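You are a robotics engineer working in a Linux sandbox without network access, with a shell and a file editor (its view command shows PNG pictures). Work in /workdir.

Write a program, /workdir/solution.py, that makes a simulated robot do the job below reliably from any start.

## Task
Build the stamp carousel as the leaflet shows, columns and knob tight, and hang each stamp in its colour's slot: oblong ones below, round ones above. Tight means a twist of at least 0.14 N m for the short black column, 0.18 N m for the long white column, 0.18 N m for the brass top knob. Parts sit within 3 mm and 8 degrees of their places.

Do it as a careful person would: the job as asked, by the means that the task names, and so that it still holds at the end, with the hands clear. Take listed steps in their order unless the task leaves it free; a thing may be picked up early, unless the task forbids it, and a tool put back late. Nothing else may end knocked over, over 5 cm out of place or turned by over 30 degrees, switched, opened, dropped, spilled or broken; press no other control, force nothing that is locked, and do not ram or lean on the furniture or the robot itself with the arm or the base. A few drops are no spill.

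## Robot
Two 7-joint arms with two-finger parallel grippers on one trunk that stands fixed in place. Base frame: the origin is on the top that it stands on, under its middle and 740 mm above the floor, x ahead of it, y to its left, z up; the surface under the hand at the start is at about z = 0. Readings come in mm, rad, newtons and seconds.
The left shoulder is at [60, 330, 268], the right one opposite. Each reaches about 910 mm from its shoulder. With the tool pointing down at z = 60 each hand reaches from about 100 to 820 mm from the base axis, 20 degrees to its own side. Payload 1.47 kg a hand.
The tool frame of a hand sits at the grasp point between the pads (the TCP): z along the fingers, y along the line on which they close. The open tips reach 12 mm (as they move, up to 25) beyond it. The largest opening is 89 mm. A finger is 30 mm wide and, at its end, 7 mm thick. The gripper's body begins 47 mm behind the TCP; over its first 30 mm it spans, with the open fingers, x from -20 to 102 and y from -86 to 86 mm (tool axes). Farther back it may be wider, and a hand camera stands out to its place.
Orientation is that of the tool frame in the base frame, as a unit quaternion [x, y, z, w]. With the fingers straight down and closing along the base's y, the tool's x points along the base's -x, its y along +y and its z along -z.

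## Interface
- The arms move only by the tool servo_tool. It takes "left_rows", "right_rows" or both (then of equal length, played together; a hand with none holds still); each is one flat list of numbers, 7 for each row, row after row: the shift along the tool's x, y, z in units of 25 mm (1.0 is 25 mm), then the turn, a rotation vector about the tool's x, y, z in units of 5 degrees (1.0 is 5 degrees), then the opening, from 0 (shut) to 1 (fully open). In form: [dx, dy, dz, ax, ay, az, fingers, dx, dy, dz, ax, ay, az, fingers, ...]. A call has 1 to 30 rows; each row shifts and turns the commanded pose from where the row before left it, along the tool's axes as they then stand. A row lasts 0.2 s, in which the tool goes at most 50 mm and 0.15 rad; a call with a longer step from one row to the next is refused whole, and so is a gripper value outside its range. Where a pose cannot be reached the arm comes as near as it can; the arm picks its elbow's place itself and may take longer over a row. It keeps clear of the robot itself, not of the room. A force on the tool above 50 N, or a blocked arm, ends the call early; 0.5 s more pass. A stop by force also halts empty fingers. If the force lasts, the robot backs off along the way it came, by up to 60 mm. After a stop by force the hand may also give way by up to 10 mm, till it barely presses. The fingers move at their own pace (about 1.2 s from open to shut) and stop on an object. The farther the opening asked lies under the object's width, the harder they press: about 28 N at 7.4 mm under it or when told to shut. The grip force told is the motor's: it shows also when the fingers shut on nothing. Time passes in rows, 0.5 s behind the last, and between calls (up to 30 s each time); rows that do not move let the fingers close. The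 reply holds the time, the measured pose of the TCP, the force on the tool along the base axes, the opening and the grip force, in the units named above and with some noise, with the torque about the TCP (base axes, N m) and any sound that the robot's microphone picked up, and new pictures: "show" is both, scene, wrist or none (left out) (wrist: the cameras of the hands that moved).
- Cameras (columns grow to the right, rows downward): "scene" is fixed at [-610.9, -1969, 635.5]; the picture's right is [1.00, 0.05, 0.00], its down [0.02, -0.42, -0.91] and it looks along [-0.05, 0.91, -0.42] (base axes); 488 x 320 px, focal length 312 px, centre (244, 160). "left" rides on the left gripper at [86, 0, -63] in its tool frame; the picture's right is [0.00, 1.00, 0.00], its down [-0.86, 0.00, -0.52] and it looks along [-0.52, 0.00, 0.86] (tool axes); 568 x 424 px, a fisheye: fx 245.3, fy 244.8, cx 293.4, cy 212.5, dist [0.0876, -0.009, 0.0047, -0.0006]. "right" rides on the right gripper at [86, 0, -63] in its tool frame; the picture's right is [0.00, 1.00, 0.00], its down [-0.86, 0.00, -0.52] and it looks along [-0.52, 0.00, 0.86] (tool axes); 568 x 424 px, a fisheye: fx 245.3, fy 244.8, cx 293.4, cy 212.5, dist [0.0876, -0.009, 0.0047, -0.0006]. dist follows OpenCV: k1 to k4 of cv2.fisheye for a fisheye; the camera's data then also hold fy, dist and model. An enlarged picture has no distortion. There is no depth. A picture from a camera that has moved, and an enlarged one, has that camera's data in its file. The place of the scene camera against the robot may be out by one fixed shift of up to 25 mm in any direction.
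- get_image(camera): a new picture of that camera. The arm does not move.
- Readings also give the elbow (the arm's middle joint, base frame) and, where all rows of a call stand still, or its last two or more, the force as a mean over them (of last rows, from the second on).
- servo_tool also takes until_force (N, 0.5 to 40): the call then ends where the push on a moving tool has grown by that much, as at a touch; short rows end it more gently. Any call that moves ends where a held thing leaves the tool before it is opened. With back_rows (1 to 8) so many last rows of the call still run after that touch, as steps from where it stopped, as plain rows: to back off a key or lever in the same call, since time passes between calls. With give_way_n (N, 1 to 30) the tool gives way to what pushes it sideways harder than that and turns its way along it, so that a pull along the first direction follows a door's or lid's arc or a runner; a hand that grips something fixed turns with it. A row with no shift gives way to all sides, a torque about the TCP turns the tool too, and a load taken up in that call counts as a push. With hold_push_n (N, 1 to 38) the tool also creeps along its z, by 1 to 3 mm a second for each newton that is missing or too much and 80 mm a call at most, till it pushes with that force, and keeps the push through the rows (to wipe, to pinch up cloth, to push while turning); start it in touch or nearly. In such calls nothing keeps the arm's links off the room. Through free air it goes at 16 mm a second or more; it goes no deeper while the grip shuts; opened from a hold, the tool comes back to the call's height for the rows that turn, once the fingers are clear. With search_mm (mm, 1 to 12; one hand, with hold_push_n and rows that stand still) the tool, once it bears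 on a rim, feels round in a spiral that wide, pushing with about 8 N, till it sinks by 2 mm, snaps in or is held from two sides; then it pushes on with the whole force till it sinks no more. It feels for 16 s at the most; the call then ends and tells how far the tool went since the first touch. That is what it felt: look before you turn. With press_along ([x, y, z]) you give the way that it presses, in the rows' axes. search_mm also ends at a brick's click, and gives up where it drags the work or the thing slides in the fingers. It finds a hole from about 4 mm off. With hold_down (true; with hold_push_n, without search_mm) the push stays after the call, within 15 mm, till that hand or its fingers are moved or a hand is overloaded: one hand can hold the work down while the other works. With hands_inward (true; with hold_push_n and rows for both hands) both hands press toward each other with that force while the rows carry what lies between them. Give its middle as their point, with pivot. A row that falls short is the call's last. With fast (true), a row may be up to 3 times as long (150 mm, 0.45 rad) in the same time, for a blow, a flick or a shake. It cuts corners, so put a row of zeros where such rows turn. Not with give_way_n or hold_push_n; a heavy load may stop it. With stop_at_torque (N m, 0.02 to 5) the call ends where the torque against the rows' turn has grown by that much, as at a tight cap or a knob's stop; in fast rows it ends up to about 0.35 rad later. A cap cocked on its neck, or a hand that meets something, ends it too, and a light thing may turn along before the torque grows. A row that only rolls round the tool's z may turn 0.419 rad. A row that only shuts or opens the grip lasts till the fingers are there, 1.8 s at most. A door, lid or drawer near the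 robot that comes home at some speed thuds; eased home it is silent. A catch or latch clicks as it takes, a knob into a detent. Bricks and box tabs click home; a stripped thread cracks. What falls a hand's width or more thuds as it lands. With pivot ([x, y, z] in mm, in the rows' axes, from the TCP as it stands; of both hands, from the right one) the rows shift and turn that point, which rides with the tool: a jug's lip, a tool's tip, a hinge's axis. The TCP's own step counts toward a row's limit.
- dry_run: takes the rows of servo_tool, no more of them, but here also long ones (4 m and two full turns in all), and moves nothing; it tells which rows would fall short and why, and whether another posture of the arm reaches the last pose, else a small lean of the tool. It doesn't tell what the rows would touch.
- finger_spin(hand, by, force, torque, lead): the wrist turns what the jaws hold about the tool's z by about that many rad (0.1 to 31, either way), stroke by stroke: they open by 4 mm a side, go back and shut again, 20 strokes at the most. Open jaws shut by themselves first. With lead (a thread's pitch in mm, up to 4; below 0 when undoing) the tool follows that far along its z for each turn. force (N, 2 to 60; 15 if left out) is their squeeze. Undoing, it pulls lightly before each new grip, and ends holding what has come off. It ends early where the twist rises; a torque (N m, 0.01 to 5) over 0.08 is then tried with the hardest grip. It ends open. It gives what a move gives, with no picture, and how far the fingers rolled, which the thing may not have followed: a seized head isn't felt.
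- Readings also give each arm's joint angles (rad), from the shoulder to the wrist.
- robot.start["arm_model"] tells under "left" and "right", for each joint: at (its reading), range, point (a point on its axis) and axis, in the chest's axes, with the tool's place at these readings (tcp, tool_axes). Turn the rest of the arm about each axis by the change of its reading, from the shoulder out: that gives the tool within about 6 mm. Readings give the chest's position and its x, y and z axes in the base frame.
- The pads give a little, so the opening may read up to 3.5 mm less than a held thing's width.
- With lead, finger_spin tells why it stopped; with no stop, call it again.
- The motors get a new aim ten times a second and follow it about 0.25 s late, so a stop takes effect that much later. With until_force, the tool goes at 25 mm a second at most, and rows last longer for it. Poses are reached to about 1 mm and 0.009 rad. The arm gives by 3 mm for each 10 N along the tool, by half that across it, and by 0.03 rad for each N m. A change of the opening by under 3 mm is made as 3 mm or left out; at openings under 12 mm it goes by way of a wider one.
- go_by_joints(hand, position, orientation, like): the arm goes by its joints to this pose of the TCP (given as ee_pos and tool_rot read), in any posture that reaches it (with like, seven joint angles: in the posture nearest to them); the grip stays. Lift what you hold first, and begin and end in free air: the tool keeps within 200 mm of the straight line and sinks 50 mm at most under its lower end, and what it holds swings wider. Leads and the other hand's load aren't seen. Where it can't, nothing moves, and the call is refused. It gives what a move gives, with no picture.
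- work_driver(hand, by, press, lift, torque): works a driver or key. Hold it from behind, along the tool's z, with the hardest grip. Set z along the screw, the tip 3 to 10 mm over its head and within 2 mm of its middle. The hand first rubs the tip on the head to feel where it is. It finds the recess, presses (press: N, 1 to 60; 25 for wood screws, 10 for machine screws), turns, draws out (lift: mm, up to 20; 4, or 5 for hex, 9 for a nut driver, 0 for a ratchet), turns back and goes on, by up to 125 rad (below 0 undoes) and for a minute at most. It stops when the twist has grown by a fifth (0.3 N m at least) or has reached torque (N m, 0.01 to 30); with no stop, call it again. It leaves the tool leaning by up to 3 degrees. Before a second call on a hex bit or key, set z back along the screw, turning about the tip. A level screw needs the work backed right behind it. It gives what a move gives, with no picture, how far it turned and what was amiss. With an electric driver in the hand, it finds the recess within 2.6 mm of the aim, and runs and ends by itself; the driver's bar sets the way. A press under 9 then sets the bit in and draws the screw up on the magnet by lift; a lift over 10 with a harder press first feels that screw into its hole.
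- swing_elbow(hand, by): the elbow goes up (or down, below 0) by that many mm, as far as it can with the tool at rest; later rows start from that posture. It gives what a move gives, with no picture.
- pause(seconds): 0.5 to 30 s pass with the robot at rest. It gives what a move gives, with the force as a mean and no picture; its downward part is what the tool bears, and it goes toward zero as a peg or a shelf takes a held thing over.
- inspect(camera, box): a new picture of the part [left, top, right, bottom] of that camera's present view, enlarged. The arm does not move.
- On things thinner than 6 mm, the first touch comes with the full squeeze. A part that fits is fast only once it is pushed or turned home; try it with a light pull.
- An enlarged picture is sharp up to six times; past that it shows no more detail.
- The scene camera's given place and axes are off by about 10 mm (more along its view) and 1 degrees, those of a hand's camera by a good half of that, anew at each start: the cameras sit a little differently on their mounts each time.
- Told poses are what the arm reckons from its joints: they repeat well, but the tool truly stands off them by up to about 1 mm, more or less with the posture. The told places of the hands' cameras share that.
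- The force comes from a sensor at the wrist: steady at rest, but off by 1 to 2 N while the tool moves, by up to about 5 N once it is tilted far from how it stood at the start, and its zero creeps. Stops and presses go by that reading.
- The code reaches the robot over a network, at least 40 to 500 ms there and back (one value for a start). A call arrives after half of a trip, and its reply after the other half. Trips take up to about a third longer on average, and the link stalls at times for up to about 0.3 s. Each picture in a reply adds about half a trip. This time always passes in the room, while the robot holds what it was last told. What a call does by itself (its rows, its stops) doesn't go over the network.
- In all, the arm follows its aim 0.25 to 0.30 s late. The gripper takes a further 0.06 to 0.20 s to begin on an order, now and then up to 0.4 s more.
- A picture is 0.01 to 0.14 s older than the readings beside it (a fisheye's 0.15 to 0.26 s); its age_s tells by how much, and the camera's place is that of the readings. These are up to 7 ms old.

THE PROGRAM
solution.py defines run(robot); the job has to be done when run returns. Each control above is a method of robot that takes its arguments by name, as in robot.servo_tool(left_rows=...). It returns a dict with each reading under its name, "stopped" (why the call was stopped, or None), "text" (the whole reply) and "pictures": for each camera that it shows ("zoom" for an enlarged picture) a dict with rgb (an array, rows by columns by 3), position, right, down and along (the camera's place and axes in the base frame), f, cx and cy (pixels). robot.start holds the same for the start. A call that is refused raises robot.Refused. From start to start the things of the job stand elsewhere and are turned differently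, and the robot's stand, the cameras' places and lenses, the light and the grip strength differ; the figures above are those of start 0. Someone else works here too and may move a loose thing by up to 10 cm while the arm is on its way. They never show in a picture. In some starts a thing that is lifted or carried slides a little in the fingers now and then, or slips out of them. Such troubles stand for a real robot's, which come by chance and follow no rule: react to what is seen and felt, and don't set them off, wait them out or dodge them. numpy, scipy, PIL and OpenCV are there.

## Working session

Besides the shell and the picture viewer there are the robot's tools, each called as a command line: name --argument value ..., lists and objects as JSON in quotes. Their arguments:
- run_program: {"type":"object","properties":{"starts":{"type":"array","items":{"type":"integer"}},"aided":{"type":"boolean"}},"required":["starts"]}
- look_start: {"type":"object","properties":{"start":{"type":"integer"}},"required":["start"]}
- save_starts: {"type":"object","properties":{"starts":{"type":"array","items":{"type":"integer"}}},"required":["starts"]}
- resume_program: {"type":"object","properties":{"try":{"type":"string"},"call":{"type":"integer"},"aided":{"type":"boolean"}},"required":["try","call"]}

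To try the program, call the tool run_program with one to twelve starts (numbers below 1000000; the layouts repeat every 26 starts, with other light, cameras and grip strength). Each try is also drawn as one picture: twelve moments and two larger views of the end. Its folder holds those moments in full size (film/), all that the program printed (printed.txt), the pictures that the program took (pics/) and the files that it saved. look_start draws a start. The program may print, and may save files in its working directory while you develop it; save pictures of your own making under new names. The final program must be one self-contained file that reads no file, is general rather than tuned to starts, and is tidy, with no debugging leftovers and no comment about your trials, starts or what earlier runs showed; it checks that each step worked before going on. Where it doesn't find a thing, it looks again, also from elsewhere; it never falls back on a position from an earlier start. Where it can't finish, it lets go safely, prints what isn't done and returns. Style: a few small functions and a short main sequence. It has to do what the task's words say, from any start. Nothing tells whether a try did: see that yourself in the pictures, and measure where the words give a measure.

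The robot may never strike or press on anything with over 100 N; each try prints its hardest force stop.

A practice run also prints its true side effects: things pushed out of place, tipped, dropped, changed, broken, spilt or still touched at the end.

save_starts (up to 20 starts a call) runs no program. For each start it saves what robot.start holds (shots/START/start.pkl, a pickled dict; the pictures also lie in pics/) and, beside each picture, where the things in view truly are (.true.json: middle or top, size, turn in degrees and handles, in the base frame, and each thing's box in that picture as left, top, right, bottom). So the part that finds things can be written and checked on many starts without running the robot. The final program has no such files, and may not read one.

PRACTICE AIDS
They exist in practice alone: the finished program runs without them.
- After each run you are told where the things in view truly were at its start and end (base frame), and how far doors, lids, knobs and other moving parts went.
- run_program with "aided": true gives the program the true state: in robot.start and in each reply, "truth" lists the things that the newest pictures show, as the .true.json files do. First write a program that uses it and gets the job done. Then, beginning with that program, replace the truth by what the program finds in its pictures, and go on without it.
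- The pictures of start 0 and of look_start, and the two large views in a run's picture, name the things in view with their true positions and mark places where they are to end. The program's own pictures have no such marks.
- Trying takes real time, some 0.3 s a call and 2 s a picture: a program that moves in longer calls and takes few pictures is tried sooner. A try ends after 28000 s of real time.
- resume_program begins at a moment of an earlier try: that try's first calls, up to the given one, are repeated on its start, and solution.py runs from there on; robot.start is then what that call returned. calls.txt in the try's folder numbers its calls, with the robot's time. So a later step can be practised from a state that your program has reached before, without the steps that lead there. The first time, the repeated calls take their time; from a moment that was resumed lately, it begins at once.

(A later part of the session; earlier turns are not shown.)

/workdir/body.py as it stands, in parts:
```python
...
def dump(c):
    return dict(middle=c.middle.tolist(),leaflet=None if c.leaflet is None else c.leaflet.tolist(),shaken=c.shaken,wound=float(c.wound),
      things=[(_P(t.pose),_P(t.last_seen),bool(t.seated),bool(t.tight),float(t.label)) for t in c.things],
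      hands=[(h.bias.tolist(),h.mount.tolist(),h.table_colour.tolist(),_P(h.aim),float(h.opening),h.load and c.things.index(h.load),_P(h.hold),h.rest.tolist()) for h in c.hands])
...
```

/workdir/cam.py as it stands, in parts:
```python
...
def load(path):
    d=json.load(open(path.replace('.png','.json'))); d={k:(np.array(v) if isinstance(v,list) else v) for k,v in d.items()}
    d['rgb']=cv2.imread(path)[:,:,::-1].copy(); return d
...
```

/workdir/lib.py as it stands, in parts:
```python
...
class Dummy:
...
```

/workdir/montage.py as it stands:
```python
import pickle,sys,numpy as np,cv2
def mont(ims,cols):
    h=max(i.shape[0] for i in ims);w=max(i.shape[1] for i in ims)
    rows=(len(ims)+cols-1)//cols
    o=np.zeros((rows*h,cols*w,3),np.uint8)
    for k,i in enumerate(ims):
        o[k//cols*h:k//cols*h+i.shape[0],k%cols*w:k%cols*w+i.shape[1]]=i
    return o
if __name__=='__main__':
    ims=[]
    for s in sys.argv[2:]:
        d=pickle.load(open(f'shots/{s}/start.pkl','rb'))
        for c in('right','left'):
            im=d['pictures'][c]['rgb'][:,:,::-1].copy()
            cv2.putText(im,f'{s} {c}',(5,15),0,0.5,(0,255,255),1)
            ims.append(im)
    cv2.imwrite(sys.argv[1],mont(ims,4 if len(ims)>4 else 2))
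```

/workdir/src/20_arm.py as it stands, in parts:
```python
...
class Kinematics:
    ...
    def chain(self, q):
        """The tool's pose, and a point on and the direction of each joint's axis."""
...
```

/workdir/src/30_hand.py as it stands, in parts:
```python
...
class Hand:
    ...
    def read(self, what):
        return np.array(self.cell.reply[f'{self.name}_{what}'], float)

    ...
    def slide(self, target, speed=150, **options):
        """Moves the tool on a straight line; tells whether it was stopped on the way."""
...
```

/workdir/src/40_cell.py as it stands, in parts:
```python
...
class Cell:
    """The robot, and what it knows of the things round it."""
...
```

```bash
cd /workdir; cat src/70*; cat bx.py; cat lg.sh; cat mk.sh
```

```text
# ---------------------------------------------------------------- the steps of the job

PITCH = 1.25
COLUMN_TORQUE, KNOB_TORQUE = 0.35, 0.25  # the columns get more, so that they do not turn on when the knob is tightened


def make_room(cell):
    """Draws the base a little away from an arm's foot if it stands too close to that for every slot to be reached."""
    base, solids = cell.base, Solids(cell.fixed(cell.base)[1:])
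    away = base.pose.p - cell.nearest_hands(base.pose.p)[0].arm.shoulder
    if np.hypot(*away[:2]) > 230 or not (pick := plan_pick(cell, base, ANY_GRASP[:2])):
        return
    shift = max((36 * heading(bearing(away) + angle) for angle in ANGLES[:7]),
                key=lambda shift: min(10, solids.gap(placed(base.pose + shift, BASE.balls)).min()))
    hand, cell.shaken = pick.hand, True
    go_to(pick)
    reach_for(pick)
    hand.grip(0)
    hand.slide(hand.aim + shift, speed=20, until_force=25)
    cell.move_carousel(base, base.pose + (hand.pose.p - pick.tool().p) * [1, 1, 0])
    hand.grip(pick.opening)
    hand.withdraw(CARRY)


def go_to(pick):
    pick.hand.other.park()
    pick.hand.grip(pick.opening)
    pick.hand.travel(pick.posture, pick.tool(1))


def reach_for(pick):
    pick.hand.slide(pick.tool(1))
    if pick.hand.slide(pick.tool(), until_force=3):
        raise Trouble(f'the fingers touched something on their way to the {pick.thing.name}')


def take(cell, pick):
    """Takes hold of a thing and, unless it is on its thread, lifts it clear."""
    hand, thing, mounted = pick.hand, pick.thing, pick.thing.mounted
    go_to(pick)
    view = hand.look()
    check_target(cell, view, thing, 8)
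    review(cell, view)
    reach_for(pick)
    check_target(cell, hand.look(), thing, 4)
    if apart(pick.tool().p, hand.pose.p) > 1.2:
        hand.slide(hand.aim + (pick.tool().p - hand.pose.p) * [1, 1, 0])
    hand.close_on(thing, thing.pose, pick.width)
    if mounted and thing.twist:
        tighten(cell, hand)
        return check_seat(cell, hand, thing)
    tool = hand.aim
    for shift in way_in(thing)[::-1] if mounted else [CARRY * Z]:
        hand.slide(tool + shift, speed=40 if mounted else 120)


def hand_over(cell, giver, offer, first, second):
    """Passes a thing that was picked up lying to the other hand, which takes it along its axis."""
    taker, thing = giver.other, giver.load
    giver.misfits += 1
    taker.park()
    giver.travel(first, offer)
    check_hold(cell, giver.look(), giver)
    pose = giver.pose @ giver.hold
    tool = taking_tool(thing, pose)
    taker.grip(thing.kind.width + 20)
    taker.travel(second, tool.nudged([0, 0, -75]))
    if taker.slide(tool, until_force=4):
        raise Trouble(f'the fingers touched something on their way to the {thing.name}')
    giver.feel()
    taker.close_on(thing, pose, thing.kind.width, excess=9)  # if it is askew, it squares up once the giver lets go
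    giver.load = None
    giver.grip(giver.width + 22)
    giver.withdraw(60)
    giver.park()


def set_down(cell, hand):
    thing = hand.load
    hand.other.park()
    posture, tool = plan_set_down(cell, hand)
    hand.travel(posture, tool + CARRY * Z)
    view, rest = hand.look(), tool @ hand.hold
    check_hold(cell, view, hand)
    review(cell, view)
    if (tool @ hand.hold).axis @ rest.axis < 0.97:
        raise Trouble(f'the {thing.name} has swung round in the fingers')
    if not hand.slide(tool + 22 * Z, until_force=3):
        hand.slide(tool - 6 * Z, speed=10, until_force=3)
    early = (hand.pose @ hand.hold).p[2] > rest.p[2] + 9
    if early and hand.misfits < 4:
        hand.misfits += 1
        cell.kept_clear.append((Pose(rest.p), (60, 50)))
        raise Trouble(f'something is in the way of the {thing.name}')
    hand.give_up_load()
    thing.pose = None if early else rest
    hand.grip(hand.width + 14)
    hand.withdraw(CARRY)


def seat(cell, hand, posture, above):
    """Brings the load to its place on the carousel and fits it there."""
    thing = hand.load
    hand.other.park()
    hand.travel(posture, above)
    view = hand.look()
    check_hold(cell, view, hand)
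    if thing.hangs or thing.twist:
        check_carousel(cell, view, thing.support)
    posture, above = plan_seat(cell, hand, thing, hand.hold) or (None, None)
    if above and alike(above, hand.pose) and np.abs(posture - hand.q)[:4].max() < 0.4:
        hand.slide(above)
        (hang if thing.hangs else screw_on if thing.twist else slip_on)(cell, hand, above - way_in(thing)[0])
        check_seat(cell, hand, thing)


def misfit(cell, hand):
    cell.shaken, hand.misfits = True, hand.misfits + 1
    return Trouble(f'the {hand.load.name} does not go into its place')


def feel_for_stud(hand):
    hand.rows([STILL] * 3, hold_push_n=10, search_mm=5, press_along=(hand.pose.R.T @ -Z).tolist())


def slip_on(cell, hand, tool):
    """Lowers a disc over the stud of its column, which has a thin tip and then a shoulder, and turns it true."""
    disc, touched = hand.load, hand.slide(tool - 5 * Z, speed=15, until_force=2.5)
    for _ in range(3):
        if hand.pose.p[2] > tool.p[2] + 4:
            feel_for_stud(hand)
    if not touched or hand.pose.p[2] > tool.p[2] + 10:
        hand.slide(hand.aim + 40 * Z, speed=40)
        raise misfit(cell, hand)
    hand.give_up_load()
    if find_on_carousel(cell, [hand.look()], disc):
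        spin = np.clip(wrap(disc.place.yaw - disc.pose.yaw), -0.25, 0.25)
        hand.slide(upright(disc.place.p, spin) @ (hand.pose - disc.place.p))
        disc.pose = disc.last_seen = upright(disc.pose.p, disc.pose.yaw + spin)
    hand.grip(hand.width + 14)


def screw_on(cell, hand, tool):
    """Lowers a part onto its stud and gives it a first turn; a light pull tells whether the thread has taken."""
    hand.slide(tool + 14 * Z, until_force=3)
    for retry in (False, True, True):
        if not hand.slide(hand.aim - 15 * Z, speed=8, until_force=3):
            break
        if retry:
            feel_for_stud(hand)
        hand.slide(hand.aim.nudged([0, 0, 0.2], 0.6 * Z))
        height = hand.pose.p[2]
        if hand.slide(hand.aim + 8 * Z, speed=5, until_force=3) and hand.pose.p[2] < height + 3:
            return tighten(cell, hand)
    raise misfit(cell, hand)


def tighten(cell, hand):
    """Spins the part home, and then tries it with the full grip for the twist that it holds."""
    thing = hand.load
    torque = KNOB_TORQUE if thing.kind is KNOB else COLUMN_TORQUE
    hand.give_up_load()
    for _ in range(5):
        reply = cell.call('finger_spin', hand=hand.name, by=31, force=15, torque=torque, lead=PITCH)
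        hand.aim, hand.opening = hand.pose, hand.width
        if reply and reply['stopped'] and holds_twist(hand, thing.twist + 0.04):
            thing.tight = True
            return
    raise Trouble(f'the {thing.name} does not get tight')


def holds_twist(hand, twist):
    """Grips the part and turns it on by a few small steps; tells whether it resists with that twist."""
    if hand.q[6] > 2.5:
        hand.slide(hand.aim.nudged([0, 0, 0], -0.5 * Z))
    opening, idle = hand.opening, hand.read('ft_torque')[2]
    hand.grip(0)
    for _ in range(8):
        hand.rows([(np.zeros(3), 0.035 * Z), STILL, STILL])
        if held := hand.read('ft_torque')[2] - idle >= twist:
            break
    hand.grip(opening)
    return held


def hang(cell, hand, tool):
    """Slides a stamp's neck in to the end of its slot, and lowers its head onto the disc."""
    (out, side, _), (above, mouth, inside) = hand.load.place.R.T, way_in(hand.load)
    for aside in np.outer([0, 2.5, -2.5], side):
        if hand.slide(tool + aside + mouth, until_force=3):
            raise misfit(cell, hand)
        if not hand.slide(tool + aside + inside + 5 * out, speed=12, until_force=4):
            hand.slide(tool + aside + inside - 4 * out, speed=6, until_force=2.5)
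        if (hand.pose.p - tool.p) @ out < 6:
            break
        hand.slide(tool + aside + mouth, speed=40)
    else:
        hand.slide(tool + above)
        raise misfit(cell, hand)
    rest = hand.pose - inside + 0.7 * out
    if not hand.slide(rest + 4 * Z, until_force=6):
        hand.slide(rest - 2 * Z, speed=8, until_force=2.5)
    hand.give_up_load()
    hand.grip(31)


def check_seat(cell, hand, thing):
    """Looks at a thing that was just let go at its place, and draws the hand back."""
    view = hand.look()
    hand.withdraw(thing.kind.height - thing.kind.tips + 30)
    if not find_on_carousel(cell, [view], thing) or not thing.seated:
        cell.shaken = True
        if not thing.kind.is_plate:
            lose(thing)
        raise Trouble(f'the {thing.name} does not seem to sit right')
    if thing.twist:
        find_carousel(cell)
        cell.wound = thing.support.pose.yaw


def check_all(cell):
    """Looks the finished carousel over for stamps that have left their slots and for threads that were turned back."""
    views = find_carousel(cell)
    for thing in cell.things:
        if thing.hangs and missing(cell, views, thing):
            lose(thing)
        elif thing.kind is KNOB and wrap(thing.support.pose.yaw - cell.wound) > np.radians(4):
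            thing.seated = thing.tight = False


import sys,glob,pickle,json
# usage: bx.py [stop=NAME] [run=RUN call=N]
o=dict(a.split('=') for a in sys.argv[1:])
src=''.join(open(f).read() for f in sorted(glob.glob('src/*.py')))
if 'final' in o: open('solution.py','w').write(src); sys.exit()
state=start=None
if 'run' in o:
    d=sorted(glob.glob('runs/'+o['run']))[-1]; state=pickle.load(open(d+'/states.pkl','rb'))[int(o['call'])]
    s=pickle.load(open(d+'/rec.pkl','rb'))[0][2]; start=json.loads(json.dumps({k:s[k] for k in('arm_model','chest position')},default=lambda a:a.tolist()))
open('solution.py','w').write(src+open('devlog.py').read()+f'STOP={o.get("stop")!r}\nSTATE={state!r}\nSTART={start!r}\n'+open('body.py').read()+(open(o['exp']).read() if 'exp' in o else ''))
# lg.sh RUN from to : compact call log
awk -v a=$2 -v b=$3 '{ if ($1 ~ /^[0-9]+$/) n=$1; if (n>=a && n<=b) print }' runs/$1/log.txt | grep -v "get_image\|STATE" | sed "s, hardest press.*so far: [0-9]*,," | sed 's/{position: [^}]*}//; s/servo_tool //; s/go_by_joints/go/; s/until_force/uf/; s/stopped in row \([0-9]*\) ([a-z]* hand): TOUCH.*/TOUCH\1/; s/: /:/g; s/press_along[^]]*]//; s/,d:\[0.0,0.0,0.0\]//' | if [ -z "$T" ]; then sed 's/ T\[[^]]*\]//'; else cat; fi | cut -c1-${W:-170}
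(python3 t12.py 0 1 2 3 4 6 7 8 9 10 11 12 13 14 > v/m1.txt &  python3 t12.py 5 15 16 17 18 19 20 21 22 23 24 25 > v/m2.txt; wait); cut -c1-${1:-170} v/m1.txt v/m2.txt
```

View /workdir/v/a.png

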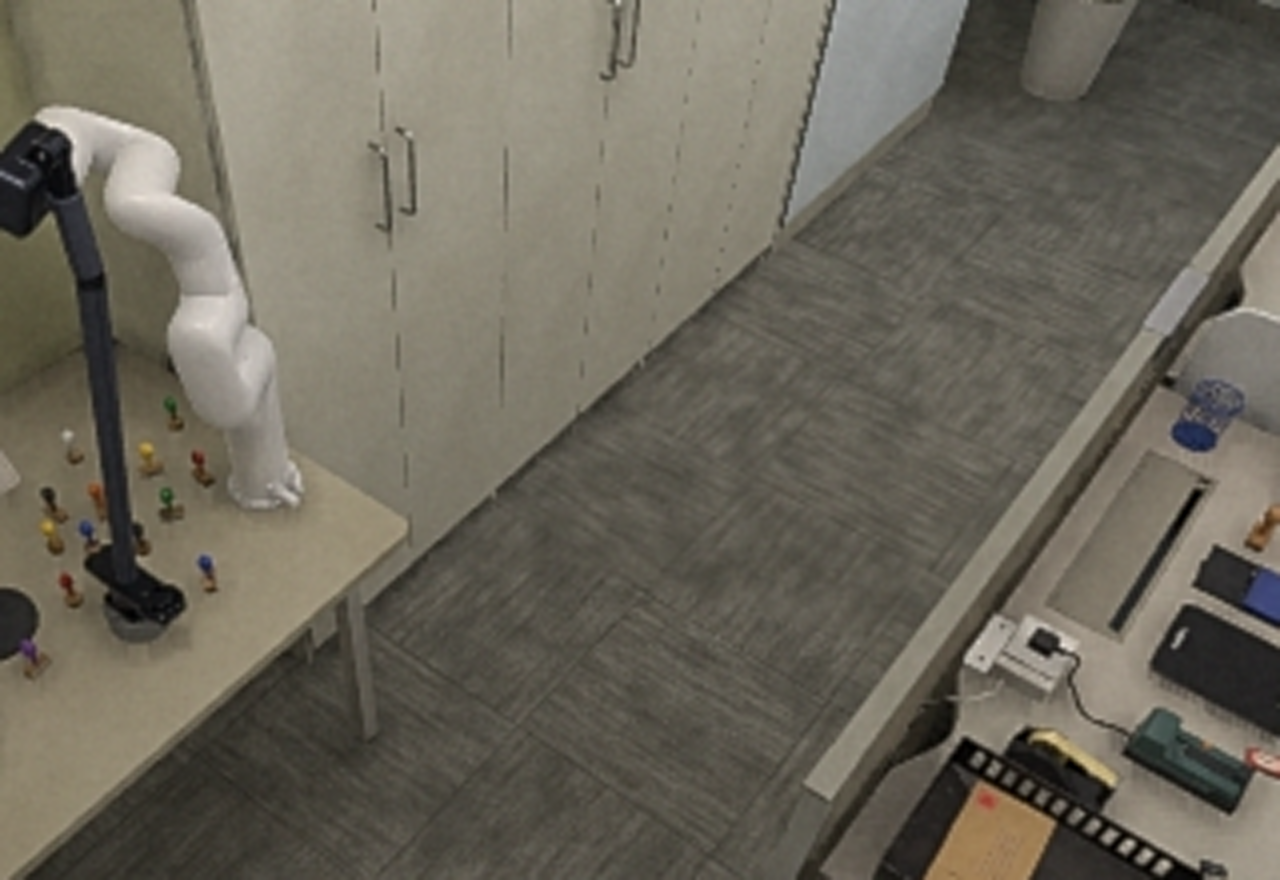

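```bash
cd /workdir; cat lib.py; cat t46.py; cat body.py; cat devlog.py; ls runs/042_start57 runs/042_start57/film
```

```text
import glob,pickle,json,time,os
exec(''.join(open(f).read() for f in sorted(glob.glob('/workdir/src/*.py'))))
np.set_printoptions(precision=1, suppress=True, linewidth=200)
from montage import mont
class Dummy:
    class Refused(Exception): pass
    def __init__(s,start): s.start=start
def shot(n): return Cell(Dummy(pickle.load(open(f'/workdir/shots/{n}/start.pkl','rb'))))
def draw(view,things,scale=2):
    im=cv2.resize(view.rgb[:,:,::-1],None,fx=scale,fy=scale,interpolation=cv2.INTER_CUBIC)
    for t,pose in things:
        for part in t.kind.parts+t.kind.marks+t.kind.notches+t.kind.labels:
            _,px,_=view.outline(pose@part.corners)
            for u in px[view.framed(px)]: cv2.circle(im,tuple(np.rint((u+.5)*scale-.5).astype(int).tolist()),1,(255,0,255),-1)
    return im
PAL=dict(table=(150,140,110),steel=None,wood=(140,80,30),red=(255,0,0),orange=(255,140,0),yellow=(255,255,0),green=(0,170,0),teal=(0,220,220),blue=(0,0,255),purple=(170,0,220),grey=(120,150,190),white=(255,255,255),black=(0,0,0))
def labelmap(view):
    im=np.full(view.rgb.shape,90,np.uint8)
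    for k,c in PAL.items():
        if c: im[view.bits&BITS[k]>0]=c[::-1]
    im[(view.bits&BITS['white']>0)&(view.bits&BITS['grey']>0)]=(240,210,190)
    return im
def explain(h,q):
    tool,near,far=h.arm.body(q); end=placed(tool,h.end_balls()); every=np.vstack([near[-4:],far,end]); g=h.cell.solids().gap(every)
    it=h.cell.fixed(); k=int(np.argmin([Solids([i]).gap(every).min() for i in it]))
    return dict(q=q.round(2).tolist(),p=tool.p.round().tolist(),solid=round(g.min()),which=(k,int(g.argmin())),self1=round(ball_gap(end,near)),self2=round(ball_gap(far[-5:],near)+30),rival=round(ball_gap(every,h.other.berth())))
_route=Hand.route
def route_dbg(s,goal,m):
    r=_route(s,goal,m)
    if not r and m<18: os.environ.get('V') and print('ROUTE FAIL',s.name,explain(s,s.q),explain(s,goal),sep='\n  ')
    return r
Hand.route=route_dbg
class Rec:
    def __init__(s,run):
        s.dir=sorted(glob.glob(f'/workdir/runs/{run}'))[-1]; s.rec=pickle.load(open(s.dir+'/rec.pkl','rb'))
        s.files=sorted([f for f in glob.glob(s.dir+'/pics/*.png') if '/000_' not in f],key=lambda f:int(os.path.basename(f).split('_')[0]))
        s.files=s.files[len(s.files)-sum(len(r['pictures']) for _,_,r in s.rec[1:] if not isinstance(r,str)):]
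        s.start=s.rec[0][2]; s.shots=[]; reply=s.start; k=0; n=0
        for name,args,r in s.rec[1:]:
            if isinstance(r,str): continue
            n+=1
            if 'left_ee_pos' in r: reply=r
            for cam,p in r['pictures'].items():
                s.shots.append((cam,reply,p,s.files[k],n)); k+=1
        s.last=reply
    def cell(s): return Cell(Dummy(s.start))
    def view(s,c,k):
        cam,reply,p,f,n=s.shots[k]; c.reply=reply
        v=View(c.hands[cam=='right'],dict(p,rgb=cv2.imread(f)[:,:,::-1].copy())); v.k=k; return v
def truth(n):
    out={}
    for h in('left','right'):
        for t in json.load(open(f'/workdir/shots/{n%26}/pics/000_{h}.true.json'))['things']: out[t['name'].replace('slotted ','')]=t
    return out
def report(c,n,finds=None):
    T=truth(n); o=[]
    for t in c.things[1:]:
        s=f'{t.name:20s}'
        if t.pose is None: s+=' LOST'
        else:
            s+=f' {t.pose.p.round()} ax{t.pose.axis.round(1)}'
            if t.name in T:
                tr=T[t.name]; s+=f" err{(t.pose.p[:2]-tr['centre'][:2])}"
                if 'oblong' in t.name: s+=' dyaw %.0f lab %.1f'%(np.degrees(wrap(t.pose.yaw-np.radians(tr['yaw']-90))),t.label)
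                if 'disc' in t.name: s+=' dyaw %.1f'%np.degrees(wrap(t.pose.yaw-np.radians(tr['yaw'])))
        if finds: s+=' | '+' '.join('%.2f%s'%(r,'*' if p is t.pose else '' if p.axis[2]>.9 else 'L') for r,th,p in sorted(finds,key=lambda f:-f[0]) if th is t)
        o.append(s)
    return '\n'.join(o)
def crop(view,things,centre,half=60,scale=5,labels=False):
    u,v=np.rint(view.project(np.array(centre,float))).astype(int); k=int(half)
    im=draw(view,things,scale); pad=k*scale
    im=cv2.copyMakeBorder(im,pad,pad,pad,pad,0); u=int(np.clip(u,0,567)); v=int(np.clip(v,0,423))
    out=im[v*scale:(v+2*k)*scale,u*scale:(u+2*k)*scale]
    if labels:
        lm=cv2.copyMakeBorder(cv2.resize(labelmap(view),None,fx=scale,fy=scale,interpolation=0),pad,pad,pad,pad,0)
        out=np.hstack([out,lm[v*scale:(v+2*k)*scale,u*scale:(u+2*k)*scale]])
    return out
def prepare(run,mid=None):
    r=Rec(run); c=r.cell()
    if mid is None:
        for k in range(5):
            q,p=base_in(c,r.view(c,k))
            if q>.4: break
        mid=p.p[:2]
    c.middle=np.array([*mid,0.]); c.base.pose=Pose(c.middle)
    vs=[r.view(c,k) for k in range(len(r.shots))]
    ps=[calibrate(c,h,[v for v in vs if v.hand is h]) for h in c.hands]
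    c.base.pose=ps[0]; c.hands[1].bias=ps[1].p-ps[0].p
    return r,c,vs
def thing(c,name): return next(t for t in c.things if name in t.name)
def load_state(c,s):
    U=lambda p: None if p is None else Pose(p[0],np.array(p[1]))
    c.middle=np.array(s['middle']); c.leaflet=np.array(s.get('leaflet') or c.middle+[219,-20,0])
    for t,(a,b,d,e,f) in zip(c.things,s['things']): t.pose,t.last_seen,t.seated,t.tight,t.label=U(a),U(b),d,e,f
    for h,(a,b,tc,d,e,f,g,i) in zip(c.hands,s['hands']):
        h.bias,h.mount,h.table_colour,h.aim,h.opening,h.load,h.hold,h.rest=np.array(a),np.array(b),np.float32(tc),U(d),e,f and c.things[f],U(g),np.array(i)
def states(run): return pickle.load(open(sorted(glob.glob(f'/workdir/runs/{run}'))[-1]+'/states.pkl','rb'))
def surveyed(run):
    r=Rec(run); c=r.cell(); S=states(run); n=min(k for k in S if isinstance(k,int)); load_state(c,S[n]); poses=[t.pose for t in c.things]
    for t in c.things[1:]: t.pose=None
    vs=[r.view(c,k) for k in range(len(r.shots)) if r.shots[k][4]<=n]
    for t,p in zip(c.things,poses): t.pose=p
    return r,c,vs
def fits(run):
    "yields (caller, thing, before, after, q, view) for the close fits of a run"
    r=Rec(run); c=r.cell()
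    for k,v in states(run).items():
        if not isinstance(k,int):
            load_state(c,v[7]); yield k[0],v[1],thing(c,v[2]),Pose(v[3][0],np.array(v[3][1])),Pose(v[4][0],np.array(v[4][1])),v[5],(lambda k=v[6]-1:r.view(c,k)),c
from lib import *
import re
for d in sorted(glob.glob('runs/0[34]*')):
    if not os.path.exists(d+'/states.pkl'): continue
    rec=pickle.load(open(d+'/rec.pkl','rb')); S=[v for k,v in states(d[5:]).items() if isinstance(k,int)]
    if not S or 'arm_model' not in rec[0][2]: continue
    c=Cell(Dummy(rec[0][2])); c.middle=np.array(S[0]['middle']); n=0; lo=[]; F=furniture(c.middle,None)
    for name,args,rep in rec[1:]:
        if isinstance(rep,str): continue
        n+=1
        if 'left_ee_pos' not in rep: continue
        c.reply=rep
        for h in c.hands:
            if h.name+'_rows' in args or args.get('hand')==h.name:
                tool,near,far=h.arm.body(h.q); b=np.vstack([near[8:],far]); g=np.array([Solids([f]).gap(b) for f in F[1:4]+MAST[:1]]); k,j=np.unravel_index(g.argmin(),g.shape)
                if 'leant' in rep['text']: print(d[5:],n,'LEANT',round(g.min()),k,j,h.q.round(2).tolist(),re.findall(r'the \w+ \w+ leant.*? N',rep['text']))
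                else: lo.append((round(g.min()),int(k),int(j),n))
    print(d[5:],sorted(lo)[:2])
import builtins as _b
_states={}
def _P(p): return None if p is None else (p.p.tolist(),p.R.tolist())
def _U(p): return None if p is None else Pose(p[0],np.array(p[1]))
def dump(c):
    return dict(middle=c.middle.tolist(),leaflet=None if c.leaflet is None else c.leaflet.tolist(),shaken=c.shaken,wound=float(c.wound),
      things=[(_P(t.pose),_P(t.last_seen),bool(t.seated),bool(t.tight),float(t.label)) for t in c.things],
      hands=[(h.bias.tolist(),h.mount.tolist(),h.table_colour.tolist(),_P(h.aim),float(h.opening),h.load and c.things.index(h.load),_P(h.hold),h.rest.tolist()) for h in c.hands])
def undump(c,s):
    c.middle=np.array(s['middle']); c.leaflet=np.array(s.get('leaflet') or c.middle+[219,-20,0]); c.shaken=s["shaken"]; c.wound=s.get("wound",0)
    for t,(a,b,d,e,f) in zip(c.things,s['things']): t.pose,t.last_seen,t.seated,t.tight,t.label=_U(a),_U(b),d,e,f
    for h,(a,b,tc,d,e,f,g,i) in zip(c.hands,s['hands']):
        h.bias,h.mount,h.table_colour,h.aim,h.opening,h.load,h.hold,h.rest=np.array(a),np.array(b),np.float32(tc),_U(d),e,f and c.things[f],_U(g),np.array(i)
def _hook(robot):
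    G=globals(); note=robot.note; quiet=[0]
    def step(name,text):
        f=G[name]
        def g(*a):
            note('==',name,text(*a)); return f(*a)
        G[name]=g
    step('take',lambda c,p:f'{p.thing.name} {p.hand.name} at {p.thing.pose.p} open {p.opening} hold axis {p.hold.axis.round(2).tolist()} d {np.degrees(p.hold.inverse().yaw):.0f}')
    for n in('hand_over','set_down','seat'): step(n,lambda c,h,*a:f'{h.load.name} {h.name}')
    step('locate',lambda c,t:t.name); step('find_label',lambda c,t:t.name); step('check_seat',lambda c,h,t:t.name)
    for n in('find_carousel','check_all','leave','back_off'): step(n,lambda c:'')
    for n in('candidates','base_in'):
        def hush(*a,f=G[n]):
            quiet[0]+=1
            try: return f(*a)
            finally: quiet[0]-=1
        G[n]=hush
    f0=fit
    def fit_(views,thing,pose,screens,freedom,axes=np.eye(3),*a,**k):
        p,q=f0(views,thing,pose,screens,freedom,axes,*a,**k)
        if not quiet[0]:
            m=thing.kind.main.middle
            note(f'fit {_sys._getframe(1).f_code.co_name} {thing.name} q{q:.2f} d{(p@m-pose@m)@axes} w{np.degrees(rotvec(p.R@pose.R.T)@axes)} at{p.p}')
            _states[robot.n,len(_states)]=('fit',_sys._getframe(1).f_code.co_name,thing.name,_P(pose),_P(p),q,robot.npic,dump(views[0].hand.cell))
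        return p,q
    G['fit']=fit_
    h0=check_hold
    def check_hold_(cell,view,hand):
        a=hand.hold; d=dump(cell); quiet[0]+=1
        try: h0(cell,view,hand)
        finally: quiet[0]-=1
        b=hand.hold; t=hand.load; m=t.kind.main.middle; q=f0([view],t,hand.pose@b,cell.screens(t),IN_HAND,hand.pose.R,(1.5,))[1]
        note(f'fit check_hold {t.name} q{q:.2f} d{b@m-a@m} w{np.degrees(rotvec(b.R@a.R.T))} at{(hand.pose@b).p}')
        _states[robot.n,len(_states)]=('fit','check_hold',t.name,_P(hand.pose@a),_P(hand.pose@b),q,robot.npic,d)
    G['check_hold']=check_hold_
    s0=search
    def search_(cell,views,lowest):
        lost=cell.lost(); finds=s0(cell,views,lowest); len(lost)>5 and note('leaflet',cell.leaflet is not None and cell.leaflet-cell.middle)
        for t in lost: note('search',t.name,'LOST' if not t.pose else f'{t.pose.p} ax{t.pose.axis} yaw {np.degrees(t.pose.yaw):.0f} lab {t.label:.1f}',' '.join('%.2f%s'%(r,'*' if t.pose and apart(p.p,t.pose.p)<1e-6 else '') for r,th,p in sorted(finds,key=lambda f:-f[0]) if th is t))
        return finds
    G['search']=search_
    a0=advance
    def advance_(cell,thing):
        _states[robot.n]=dump(cell); note('STATE',robot.n); t0=_time.process_time()
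        if thing.name==STOP: raise SystemExit
        a0(cell,thing)
    G['advance']=advance_
    def print_(*a,**k):
        if k: return _b.print(*a,**k)
        _b.print(f'[{robot.n}]',*a); note('!!',*a); quiet.append(str(a))
        if sum('nowhere' in x for x in quiet[1:])>2: raise SystemExit
    G['print']=print_
_run=run
def run(robot):
    if STATE: robot.start=dict(START,**robot.start)
    robot=Logged(robot); _hook(robot)
    if STATE: globals()['survey']=lambda cell:undump(cell,STATE)
    try: _run(robot)
    except SystemExit: pass
    except Exception as e: robot.note(_tb.format_exc()); _b.print('CRASH',repr(e)[:200])
    finally: robot.close(); _pickle.dump(_states,open('states.pkl','wb'))


# ======== development only
import time as _time, pickle as _pickle, sys as _sys, json as _json, traceback as _tb
np.set_printoptions(precision=1, suppress=True, linewidth=200)
class Logged:
    def __init__(s, robot, n0=0):
        s.r=robot; s.start=robot.start; s.Refused=robot.Refused; s.n=n0; s.f=open('log.txt','w'); s.t0=_time.time(); s.npic=0
        s.rec=[('start',{},{a:b for a,b in robot.start.items() if a!='pictures'})]
    def note(s,*a):
        print('#',*a,file=s.f,flush=True)
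    def __getattr__(s,name):
        def f(**k):
            hands=[h for h in('left','right') if h+'_rows' in k or k.get('hand')==h or k.get('camera')==h]
            arg={a:b for a,b in k.items() if a not in('left_rows','right_rows','hand','orientation','camera','like')}
            if 'position' in arg: arg['position']=[round(v,1) for v in arg['position']]
            for h in hands:
                if h+'_rows' in k:
                    r=np.array(k[h+'_rows']).reshape(-1,7); arg['n']=len(r); arg['d']=(r[:,:3].sum(0)*25).round(1).tolist(); arg['o']=round(float(r[-1,6])*88.8)
                    if np.abs(r[:,3:6].sum(0)).max()>.1: arg['w']=(r[:,3:6].sum(0)*5).round(0).tolist()
            try: r=getattr(s.r,name)(**k)
            except s.Refused as e:
                print('REFUSED',name,hands,arg,np.round(k.get('like',[]),2).tolist(),e,file=s.f,flush=True); s.rec.append((name,k,str(e))); raise
            s.n+=1
            s.rec.append((name,k,{a:b for a,b in r.items() if a!='pictures'}|{'pictures':{c:{a:b for a,b in p.items() if a!='rgb'} for c,p in (r.get('pictures') or {}).items()}}))
            extra=[l.replace('the commanded pose now lies on the row\'s line, as far along as the tool got','').replace('the force on the tool changed by as much as was asked','TOUCH') for l in r['text'].split('\n') if not l.startswith(('left_','right_','t:','chest','head','taken')) and 'joints allow' not in l]
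            line=f"{s.n} {r.get('t','')} {name} {''.join(h[0].upper() for h in hands)} {arg if arg else ''}"
            if r.get('pictures'): s.npic+=1; line+=f' pic{s.npic}'
            elif 'left_ee_pos' in r and name!='pause':
                for h in hands or ('left','right'):
                    line+=f" p{r[h+'_ee_pos']} F{r[h+'_contact_force']} T{r[h+'_ft_torque']} w{r[h+'_grip_width']}"
                    if name=='go_by_joints': line+=' dq%.2f'%np.abs(np.array(k['like'])-r[h+'_joint angles']).max()
                    if name in('go_by_joints','finger_spin'): line+=f" j{np.round(r[h+'_joint angles'],2).tolist()}"
            if name!='pause': print(line.replace("'",'').replace(', ',','),*extra,file=s.f,flush=True)
            return r
        return f
    def close(s):
        _pickle.dump(s.rec,open('rec.pkl','wb')); s.note('real time %.0f'%(_time.time()-s.t0))
runs/042_start57:
calls.txt
film
film.png
log.txt
pics
printed.txt
rec.pkl
solution.py
states.pkl

runs/042_start57/film:
00_0s.png
01_49s.png
02_90s.png
03_158s.png
04_246s.png
05_381s.png
06_620s.png
07_967s.png
08_1132s.png
09_1393s.png
10_1644s.png
11_1996s.png
```

```bash
cd /workdir; grep -n "leant" runs/042_start57/log.txt | cut -c1-420; cat > t66.py <<'E'
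from lib import *
import re
np.set_printoptions(precision=2)
for d in ['runs/042_start57']:
    rec=pickle.load(open(d+'/rec.pkl','rb')); c=Cell(Dummy(rec[0][2])); n=0; prev=None
    print(json.dumps(rec[0][2]['arm_model']['right'],default=lambda a:a.tolist()))
    print(json.dumps(rec[0][2]['arm_model']['left'],default=lambda a:a.tolist()))
    h=c.hands[1]
    for name,args,rep in rec[1:]:
        if isinstance(rep,str): continue
        n+=1
        if 'left_ee_pos' not in rep: continue
        q0=h.q; c.reply=rep
        if 'leant' in rep['text']:
            print(n,name,q0,'->',h.q,'like',np.array(args.get('like',[])))
            tool,p,a=h.arm.chain(h.q); print('  elbow',p[3],'read',h.read('elbow'),'ax3',a[3],'wrist',p[4],'p2',p[2])
E
python3 t66.py
```

```text
34:48 76.3 go_by_joints R {position: [165.2,108.9,76.7]} p[218.8,-30.9,295.7] F[-0.2,0.1,0.0] T[-0.01,-0.03,0.01] w88.8 dq0.89 j[0.97,-0.47,0.09,2.29,0.04,1.34,-1.47] the right forearm leant on something, up to 61 N hardest press of base, trunk or arm so far: 57 N stops so far: 1 stopped (right hand): the arm was blocked; the commanded pose is now the measured one
182:185 308.5 servo_tool R {until_force: 3,n: 3,d: [0.0,-0.0,83.5],o: 43} p[339.7,-268.1,28.5] F[-0.1,0.3,0.2] T[-0.05,-0.01,0.01] w42.9 the right forearm leant on something, up to 34 N hardest press of base, trunk or arm so far: 57 N stops so far: 1
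185:188 310.7 servo_tool R {n: 1,d: [-0.5,1.1,0.0],o: 43} p[338.2,-267.6,27.6] F[-0.2,0.4,0.2] T[-0.05,-0.02,0.01] w42.9 the right forearm leant on something, up to 31 N hardest press of base, trunk or arm so far: 57 N stops so far: 1
186:189 312.1 servo_tool R {n: 1,d: [0.0,0.0,0.0],o: 0} p[336.9,-267.3,26.6] F[-0.2,0.4,0.1] T[-0.06,-0.01,0.01] w25.7 the right forearm leant on something, up to 17 N hardest press of base, trunk or arm so far: 57 N stops so far: 1
187:190 313.6 servo_tool R {n: 4,d: [0.0,0.0,-85.0],o: 0} p[336.7,-267.5,111.1] F[0.0,0.3,-0.4] T[-0.06,-0.01,0.01] w25.7 the right forearm leant on something, up to 5 N hardest press of base, trunk or arm so far: 57 N stops so far: 1
839:731 1412.1 go_by_joints R {position: [220.6,21.7,300.6]} p[220.3,22.1,302.0] F[0.5,1.1,0.4] T[-0.17,0.11,-0.02] w21.9 dq0.04 j[1.21,-0.38,0.05,2.23,-0.22,1.22,-1.8] the right forearm leant on something, up to 17 N hardest press of base, trunk or arm so far: 57 N stops so far: 1
840:732 1413.1 go_by_joints R {position: [74.0,127.4,164.1]} p[219.1,27.8,297.8] F[0.6,0.9,0.1] T[-0.16,0.1,-0.01] w21.9 dq0.94 j[1.22,-0.37,0.05,2.25,-0.23,1.19,-1.84] the right forearm leant on something, up to 35 N hardest press of base, trunk or arm so far: 57 N stops so far: 2 stopped (right hand): the arm was blocked; the commanded pose is now the measured one
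843:733 1414.1 servo_tool R {n: 2,d: [0.0,-0.0,-40.0],o: 0} p[210.0,26.7,336.9] F[0.5,0.9,0.2] T[-0.16,0.09,-0.02] w21.9 the right forearm leant on something, up to 29 N hardest press of base, trunk or arm so far: 57 N stops so far: 2
846:734 1417.4 go_by_joints R {position: [74.0,127.4,164.1]} p[74.0,127.3,164.1] F[0.2,0.7,0.0] T[-0.1,0.03,0.02] w21.9 dq0.05 j[1.48,-0.17,0.05,2.62,-0.28,0.25,-2.71] the right forearm leant on something, up to 36 N hardest press of base, trunk or arm so far: 57 N stops so far: 2
864:748 1436.3 go_by_joints R {position: [215.3,36.4,291.9]} p[180.7,82.5,231.3] F[0.5,0.9,0.4] T[-0.16,0.08,0.0] w39.7 dq0.47 j[1.27,-0.36,0.04,2.51,-0.1,0.65,-2.3] the right forearm leant on something, up to 40 N hardest press of base, trunk or arm so far: 57 N stops so far: 3 stopped (right hand): the arm was blocked; the commanded pose is now the measured one
867:749 1438.0 servo_tool R {n: 2,d: [-0.0,-0.0,-40.0],o: 40} p[167.9,90.4,232.2] F[0.4,1.2,0.5] T[-0.18,0.08,0.01] w39.7 the right forearm leant on something, up to 47 N hardest press of base, trunk or arm so far: 57 N stops so far: 4 stopped in row 2 (right hand): the arm was blocked (forearm on something outside); the commanded pose is now the measured one
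{"at": [0.5126, 0.14731, 0.17733, 1.80502, -0.02862, 1.19258, -2.44259], "range": [[-3.05433, 3.05433], [-2.02458, 2.05949], [-3.05433, 3.05433], [-0.05236, 3.15905], [-3.05433, 3.05433], [-1.65806, 3.10669], [-3.05433, 3.05433]], "point": [[60.0, -330.0, 0.0], [60.0, -330.0, 0.0], [97.5, -308.9, 289.9], [137.5, -275.7, 282.3], [404.5, -54.4, 227.5], [404.5, -54.4, 227.5], [462.7, -5.6, 130.4]], "axis": [[0.0, 0.0, 1.0], [-0.4905, 0.8714, 0.0], [0.128, 0.072, 0.9892], [-0.6349, 0.7722, 0.0259], [0.7114, 0.5974, -0.3701], [-0.6433, 0.7657, -0.0006], [-0.0003, -0.0011, -1.0]], "slides": [false, false, false, false, false, false, false], "tcp": [462.6, -5.7, -19.4], "tool_axes": [[-1.0, 0.0002, 0.0003], [0.0002, 1.0, -0.0011], [-0.0003, -0.0011, -1.0]]}
{"at": [0.82257, -0.69953, -0.47909, 2.28481, -0.30159, 1.50203, -2.67437], "range": [[-3.05433, 3.05433], [-2.02458, 2.05949], [-3.05433, 3.05433], [-0.05236, 3.15905], [-3.05433, 3.05433], [-1.65806, 3.10669], [-3.05433, 3.05433]], "point": [[60.0, 330.0, 0.0], [60.0, 330.0, 0.0], [-68.4, 468.3, 224.2], [-26.4, 458.6, 254.2], [293.9, 323.5, 304.3], [293.9, 323.5, 304.3], [361.7, 289.3, 207.2]], "axis": [[0.0, 0.0, -1.0], [0.7329, 0.6804, 0.0], [0.4381, -0.4719, -0.7651], [0.4103, 0.8623, -0.2969], [-0.8913, 0.448, 0.0693], [0.4491, 0.8935, -0.0006], [0.0008, 0.0003, 1.0]], "slides": [false, false, false, false, false, false, false], "tcp": [361.6, 289.3, 57.5], "tool_axes": [[-1.0, -0.0015, 0.0008], [-0.0015, 1.0, -0.0003], [-0.0008, -0.0003, -1.0]]}
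48 go_by_joints [ 0.79 -1.2   0.    2.3   0.    2.04 -0.4 ] -> [ 0.97 -0.47  0.09  2.29  0.04  1.34 -1.47] like [ 1.34  0.18  0.    2.3  -0.    0.66 -2.36]
  elbow [   8.3  -398.15  553.27] read [   8.  -398.   552.8] ax3 [-0.87  0.5  -0.04] wrist [183.02 -93.76 544.07] p2 [ -14.18 -439.36  529.67]
185 servo_tool [ 0.24 -0.45 -0.02  2.84 -0.01  0.75  1.28] -> [ 0.24 -0.13 -0.02  2.9  -0.01  0.37  1.27] like []
  elbow [  72.9  -328.02  565.56] read [  72.9 -328.1  564.9] ax3 [-0.21  0.98  0.  ] wrist [ 265.28 -285.17  275.  ] p2 [  22.04 -339.16  558.55]
186 pause [ 0.24 -0.13 -0.02  2.9  -0.01  0.37  1.27] -> [ 0.24 -0.13 -0.02  2.9  -0.01  0.37  1.27] like []
  elbow [  72.88 -327.91  565.56] read [  72.2 -327.9  565. ] ax3 [-0.22  0.98  0.  ] wrist [ 265.19 -284.76  275.01] p2 [  22.04 -339.16  558.55]
188 servo_tool [ 0.24 -0.13 -0.02  2.9  -0.01  0.37  1.27] -> [ 0.24 -0.13 -0.02  2.91 -0.01  0.37  1.27] like []
  elbow [  72.88 -327.9   565.56] read [  72.2 -327.9  565. ] ax3 [-0.22  0.98  0.  ] wrist [ 264.01 -284.81  274.22] p2 [  22.05 -339.2   558.55]
189 servo_tool [ 0.24 -0.13 -0.02  2.91 -0.01  0.37  1.27] -> [ 0.24 -0.14 -0.02  2.91 -0.01  0.36  1.28] like []
  elbow [  72.28 -327.94  565.58] read [  72.2 -327.9  565. ] ax3 [-0.22  0.98  0.  ] wrist [ 262.49 -284.72  273.66] p2 [  21.49 -339.34  558.47]
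190 servo_tool [ 0.24 -0.14 -0.02  2.91 -0.01  0.36  1.28] -> [ 0.23 -0.47 -0.01  2.85 -0.01  0.75  1.28] like []
  elbow [ -22.35 -349.56  553.53] read [ -22.1 -349.2  553.1] ax3 [-0.22  0.98  0.  ] wrist [ 261.91 -284.58  357.98] p2 [ -68.13 -359.91  529.93]
731 go_by_joints [ 0.91 -0.21  0.04  2.48 -0.34  1.23 -0.64] -> [ 1.21 -0.38  0.05  2.23 -0.22  1.22 -1.8 ] like [ 1.25 -0.37  0.02  2.23 -0.23  1.22 -1.79]
  elbow [  36.66 -384.95  559.78] read [  37.1 -384.9  560.2] ax3 [-0.95  0.31 -0.02] wrist [144.11 -51.42 537.97] p2 [  22.14 -431.56  540.38]
732 go_by_joints [ 1.21 -0.38  0.05  2.23 -0.22  1.22 -1.8 ] -> [ 1.22 -0.37  0.05  2.25 -0.23  1.19 -1.84] like [ 1.53 -0.16  0.    2.61 -0.32  0.25 -2.68]
  elbow [  37.66 -383.79  560.08] read [  38. -384.  560.] ax3 [-0.95  0.3  -0.02] wrist [142.04 -49.72 532.32] p2 [  23.52 -430.62  540.92]
733 servo_tool [ 1.22 -0.37  0.05  2.25 -0.23  1.19 -1.84] -> [ 1.23 -0.39  0.07  2.15 -0.21  1.3  -1.84] like []
  elbow [  35.28 -388.26  559.03] read [  34.9 -388.1  558.9] ax3 [-0.96  0.28 -0.03] wrist [132.95 -51.25 571.12] p2 [  22.26 -435.08  539.06]
734 go_by_joints [ 1.23 -0.39  0.07  2.15 -0.21  1.3  -1.84] -> [ 1.48 -0.17  0.05  2.62 -0.28  0.25 -2.71] like [ 1.53 -0.16  0.    2.61 -0.32  0.25 -2.68]
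  elbow [  57.51 -327.92  565.82] read [  57.  -327.9  566. ] ax3 [-1.    0.04 -0.01] wrist [ 69.9  -48.9  353.09] p2 [  55.69 -379.67  556.9 ]
748 go_by_joints [ 1.46 -0.23  0.01  2.68 -0.21  0.24 -2.84] -> [ 1.27 -0.36  0.04  2.51 -0.1   0.65 -2.3 ] like [ 1.2  -0.45  0.    2.36 -0.06  1.   -1.83]
  elbow [  42.56 -380.59  560.98] read [  42.  -380.9  561. ] ax3 [-0.97  0.26 -0.01] wrist [129.37 -63.29 438.32] p2 [  30.08 -428.2   542.6 ]
749 servo_tool [ 1.27 -0.36  0.04  2.51 -0.1   0.65 -2.3 ] -> [ 1.28 -0.34  0.07  2.48 -0.1   0.67 -2.28] like []
  elbow [  43.17 -375.06  561.92] read [  43.  -375.   562.1] ax3 [-0.97  0.22 -0.02] wrist [119.74 -54.55 440.77] p2 [  32.45 -423.45  544.5 ]
```

```bash
cd /workdir; cat > e_arm.py <<'E'

def run(robot):
    cell=Cell(robot); out=[]
    sc=robot.start['pictures']['scene']
    def shot():
        P=np.array([[60,0,330.]])-sc['position']; l=P@np.array([sc['right'],sc['down'],sc['along']]).T
        u,v=(l[0,:2]/l[0,2]*sc['f']+[sc['cx'],sc['cy']]); k=620/l[0,2]*sc['f']
        box=[int(max(0,u-k)),int(max(0,v-.7*k)),int(min(488,u+k)),int(min(320,v+.7*k))]
        r=robot.inspect(camera='scene',box=box); out.append((r['pictures']['zoom'],[h.q for h in cell.hands]))
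    shot()
    for h in cell.hands:
        h.slide(h.aim+60*Z)
    _pickle.dump((robot.start['arm_model'],robot.start['chest position'],out),open('arms.pkl','wb'))
E
python3 bx.py exp=e_arm.py; for n in 0 5 7 12 14 20 24; do python3 -c "
import pickle;s=pickle.load(open('shots/$n/start.pkl','rb'));print($n,s['pictures']['scene']['position'],s['left_joint angles'],s['right_joint angles'])"; done
```

```text
0 [ -610.9 -1969.    635.5] [-0.848, -0.648, 0.536, 2.346, 0.321, 1.381, 2.674] [0.763, 0.054, 0.082, 1.709, -0.005, 1.381, -2.297]
5 [-92.9  28.7 746.5] [-0.737, -0.291, 0.333, 2.107, 0.096, 1.311, 2.698] [0.654, -0.113, 0.072, 2.023, 0.009, 1.234, -2.416]
7 [-1362.6 -2523.2  1108.3] [0.778, -0.304, -0.136, 2.124, -0.042, 1.319, -2.484] [-0.915, -0.595, 0.682, 2.227, 0.367, 1.41, 2.758]
12 [ -986.5 -2322.9   849.4] [0.463, 0.119, 0.22, 1.59, -0.026, 1.435, -2.456] [-1.515, -0.283, 0.325, 2.08, 0.093, 1.332, 1.918]
14 [-1211.2   430.2  1319.3] [0.681, -0.25, -0.248, 2.194, -0.065, 1.19, -2.677] [-1.005, 0.695, 1.442, 1.702, -0.702, 1.386, -2.592]
20 [-1102.7 -2692.4   635.7] [0.677, -0.326, -0.269, 2.161, -0.089, 1.299, -2.697] [1.449, -0.374, -0.878, 2.091, -0.291, 1.304, -2.456]
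24 [-1652.  -2289.3  1353.8] [0.421, 0.141, 0.279, 1.74, -0.04, 1.267, -2.433] [-1.433, -0.269, -0.019, 2.073, -0.005, 1.333, 1.691]
```

run_program --starts '[57,14]'

```text
start 57: the program ran to its end; ended at 3 s after 3 calls; force stops 0; side effects: none; picture: runs/043_start57/film.png
truly, at the start (base frame, mm): large slotted disc middle [1.0, 523.0, 8.0], turned 69.0 degrees; red oblong stamp middle [150.0, -271.0, 33.0], turned -6.0 degrees; orange oblong stamp middle [222.0, -110.0, 33.0], turned 150.0 degrees; yellow oblong stamp middle [230.0, -226.0, 33.0], turned -119.0 degrees; green oblong stamp middle [125.0, -178.0, 33.0], turned -130.0 degrees; teal oblong stamp middle [305.0, 91.0, 33.0], turned -69.0 degrees; purple oblong stamp middle [45.0, 165.0, 33.0], turned -81.0 degrees; black oblong stamp middle [277.0, -56.0, 33.0], turned -176.0 degrees; small slotted disc middle [330.0, 519.0, 8.0], turned -44.0 degrees; red round stamp middle [106.0, 45.0, 33.0], turned -15.0 degrees; white round stamp middle [358.0, -163.0, 33.0], turned -59.0 degrees; green round stamp middle [286.0, -331.0, 33.0], turned 168.0 degrees; yellow round stamp middle [217.0, -8.0, 33.0], turned -126.0 degrees; blue round stamp middle [168.0, -45.0, 33.0], turned -95.0 degrees; black round stamp middle [105.0, -96.0, 33.0], turned 45.0 degrees; short black column middle [234.0, 288.0, 13.0], turned -26.0 degrees
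truly, at the end (base frame, mm): large slotted disc middle [1.0, 523.0, 8.0], turned 69.0 degrees; red oblong stamp middle [150.0, -271.0, 33.0], turned -6.0 degrees; orange oblong stamp middle [222.0, -110.0, 33.0], turned 150.0 degrees; yellow oblong stamp middle [230.0, -226.0, 33.0], turned -119.0 degrees; green oblong stamp middle [125.0, -178.0, 33.0], turned -130.0 degrees; teal oblong stamp middle [305.0, 91.0, 33.0], turned -69.0 degrees; blue oblong stamp middle [-32.0, -118.0, 33.0], turned -39.0 degrees; purple oblong stamp middle [45.0, 165.0, 33.0], turned -81.0 degrees; black oblong stamp middle [277.0, -56.0, 33.0], turned -176.0 degrees; small slotted disc middle [330.0, 519.0, 8.0], turned -44.0 degrees; red round stamp middle [106.0, 45.0, 33.0], turned -15.0 degrees; white round stamp middle [358.0, -163.0, 33.0], turned -59.0 degrees; green round stamp middle [286.0, -331.0, 33.0], turned 168.0 degrees; yellow round stamp middle [217.0, -8.0, 33.0], turned -126.0 degrees; blue round stamp middle [168.0, -45.0, 33.0], turned -95.0 degrees; black round stamp middle [105.0, -96.0, 33.0], turned 45.0 degrees

start 14: the program ran to its end; ended at 3 s after 3 calls; force stops 0; side effects: none; picture: runs/043_start14/film.png
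truly, at the start (base frame, mm): large slotted disc middle [224.0, 395.0, 8.0], turned 90.0 degrees; red oblong stamp middle [90.0, -438.0, 33.0], turned -9.0 degrees; orange oblong stamp middle [386.0, -164.0, 33.0], turned -76.0 degrees; yellow oblong stamp middle [329.0, -126.0, 33.0], turned 0.0 degrees; green oblong stamp middle [320.0, 127.0, 33.0], turned 110.0 degrees; purple oblong stamp middle [469.0, -168.0, 33.0], turned -151.0 degrees; black oblong stamp middle [531.0, -321.0, 33.0], turned 76.0 degrees; small slotted disc middle [577.0, 378.0, 8.0], turned 146.0 degrees; red round stamp middle [439.0, -386.0, 33.0], turned -90.0 degrees; green round stamp middle [310.0, -356.0, 33.0], turned 99.0 degrees; yellow round stamp middle [116.0, -104.0, 33.0], turned -124.0 degrees; blue round stamp middle [367.0, -379.0, 33.0], turned -11.0 degrees; black round stamp middle [291.0, -241.0, 33.0], turned -164.0 degrees; short black column middle [536.0, 236.0, 13.0], turned 152.0 degrees; long white column middle [509.0, -70.0, 13.0], turned 58.0 degrees; brass top knob middle [400.0, 218.0, 15.0], turned 128.0 degrees
truly, at the end (base frame, mm): large slotted disc middle [224.0, 395.0, 8.0], turned 90.0 degrees; red oblong stamp middle [90.0, -438.0, 33.0], turned -9.0 degrees; orange oblong stamp middle [386.0, -164.0, 33.0], turned -76.0 degrees; yellow oblong stamp middle [329.0, -126.0, 33.0], turned 0.0 degrees; green oblong stamp middle [320.0, 127.0, 33.0], turned 110.0 degrees; blue oblong stamp middle [224.0, -365.0, 33.0], turned -115.0 degrees; purple oblong stamp middle [469.0, -168.0, 33.0], turned -151.0 degrees; black oblong stamp middle [531.0, -321.0, 33.0], turned 76.0 degrees; small slotted disc middle [577.0, 378.0, 8.0], turned 146.0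 degrees; red round stamp middle [439.0, -386.0, 33.0], turned -90.0 degrees; white round stamp middle [205.0, -293.0, 33.0], turned 47.0 degrees; green round stamp middle [310.0, -356.0, 33.0], turned 99.0 degrees; yellow round stamp middle [116.0, -104.0, 33.0], turned -124.0 degrees; blue round stamp middle [367.0, -379.0, 33.0], turned -11.0 degrees; black round stamp middle [291.0, -241.0, 33.0], turned -164.0 degrees; short black column middle [536.0, 236.0, 13.0], turned 152.0 degrees
```

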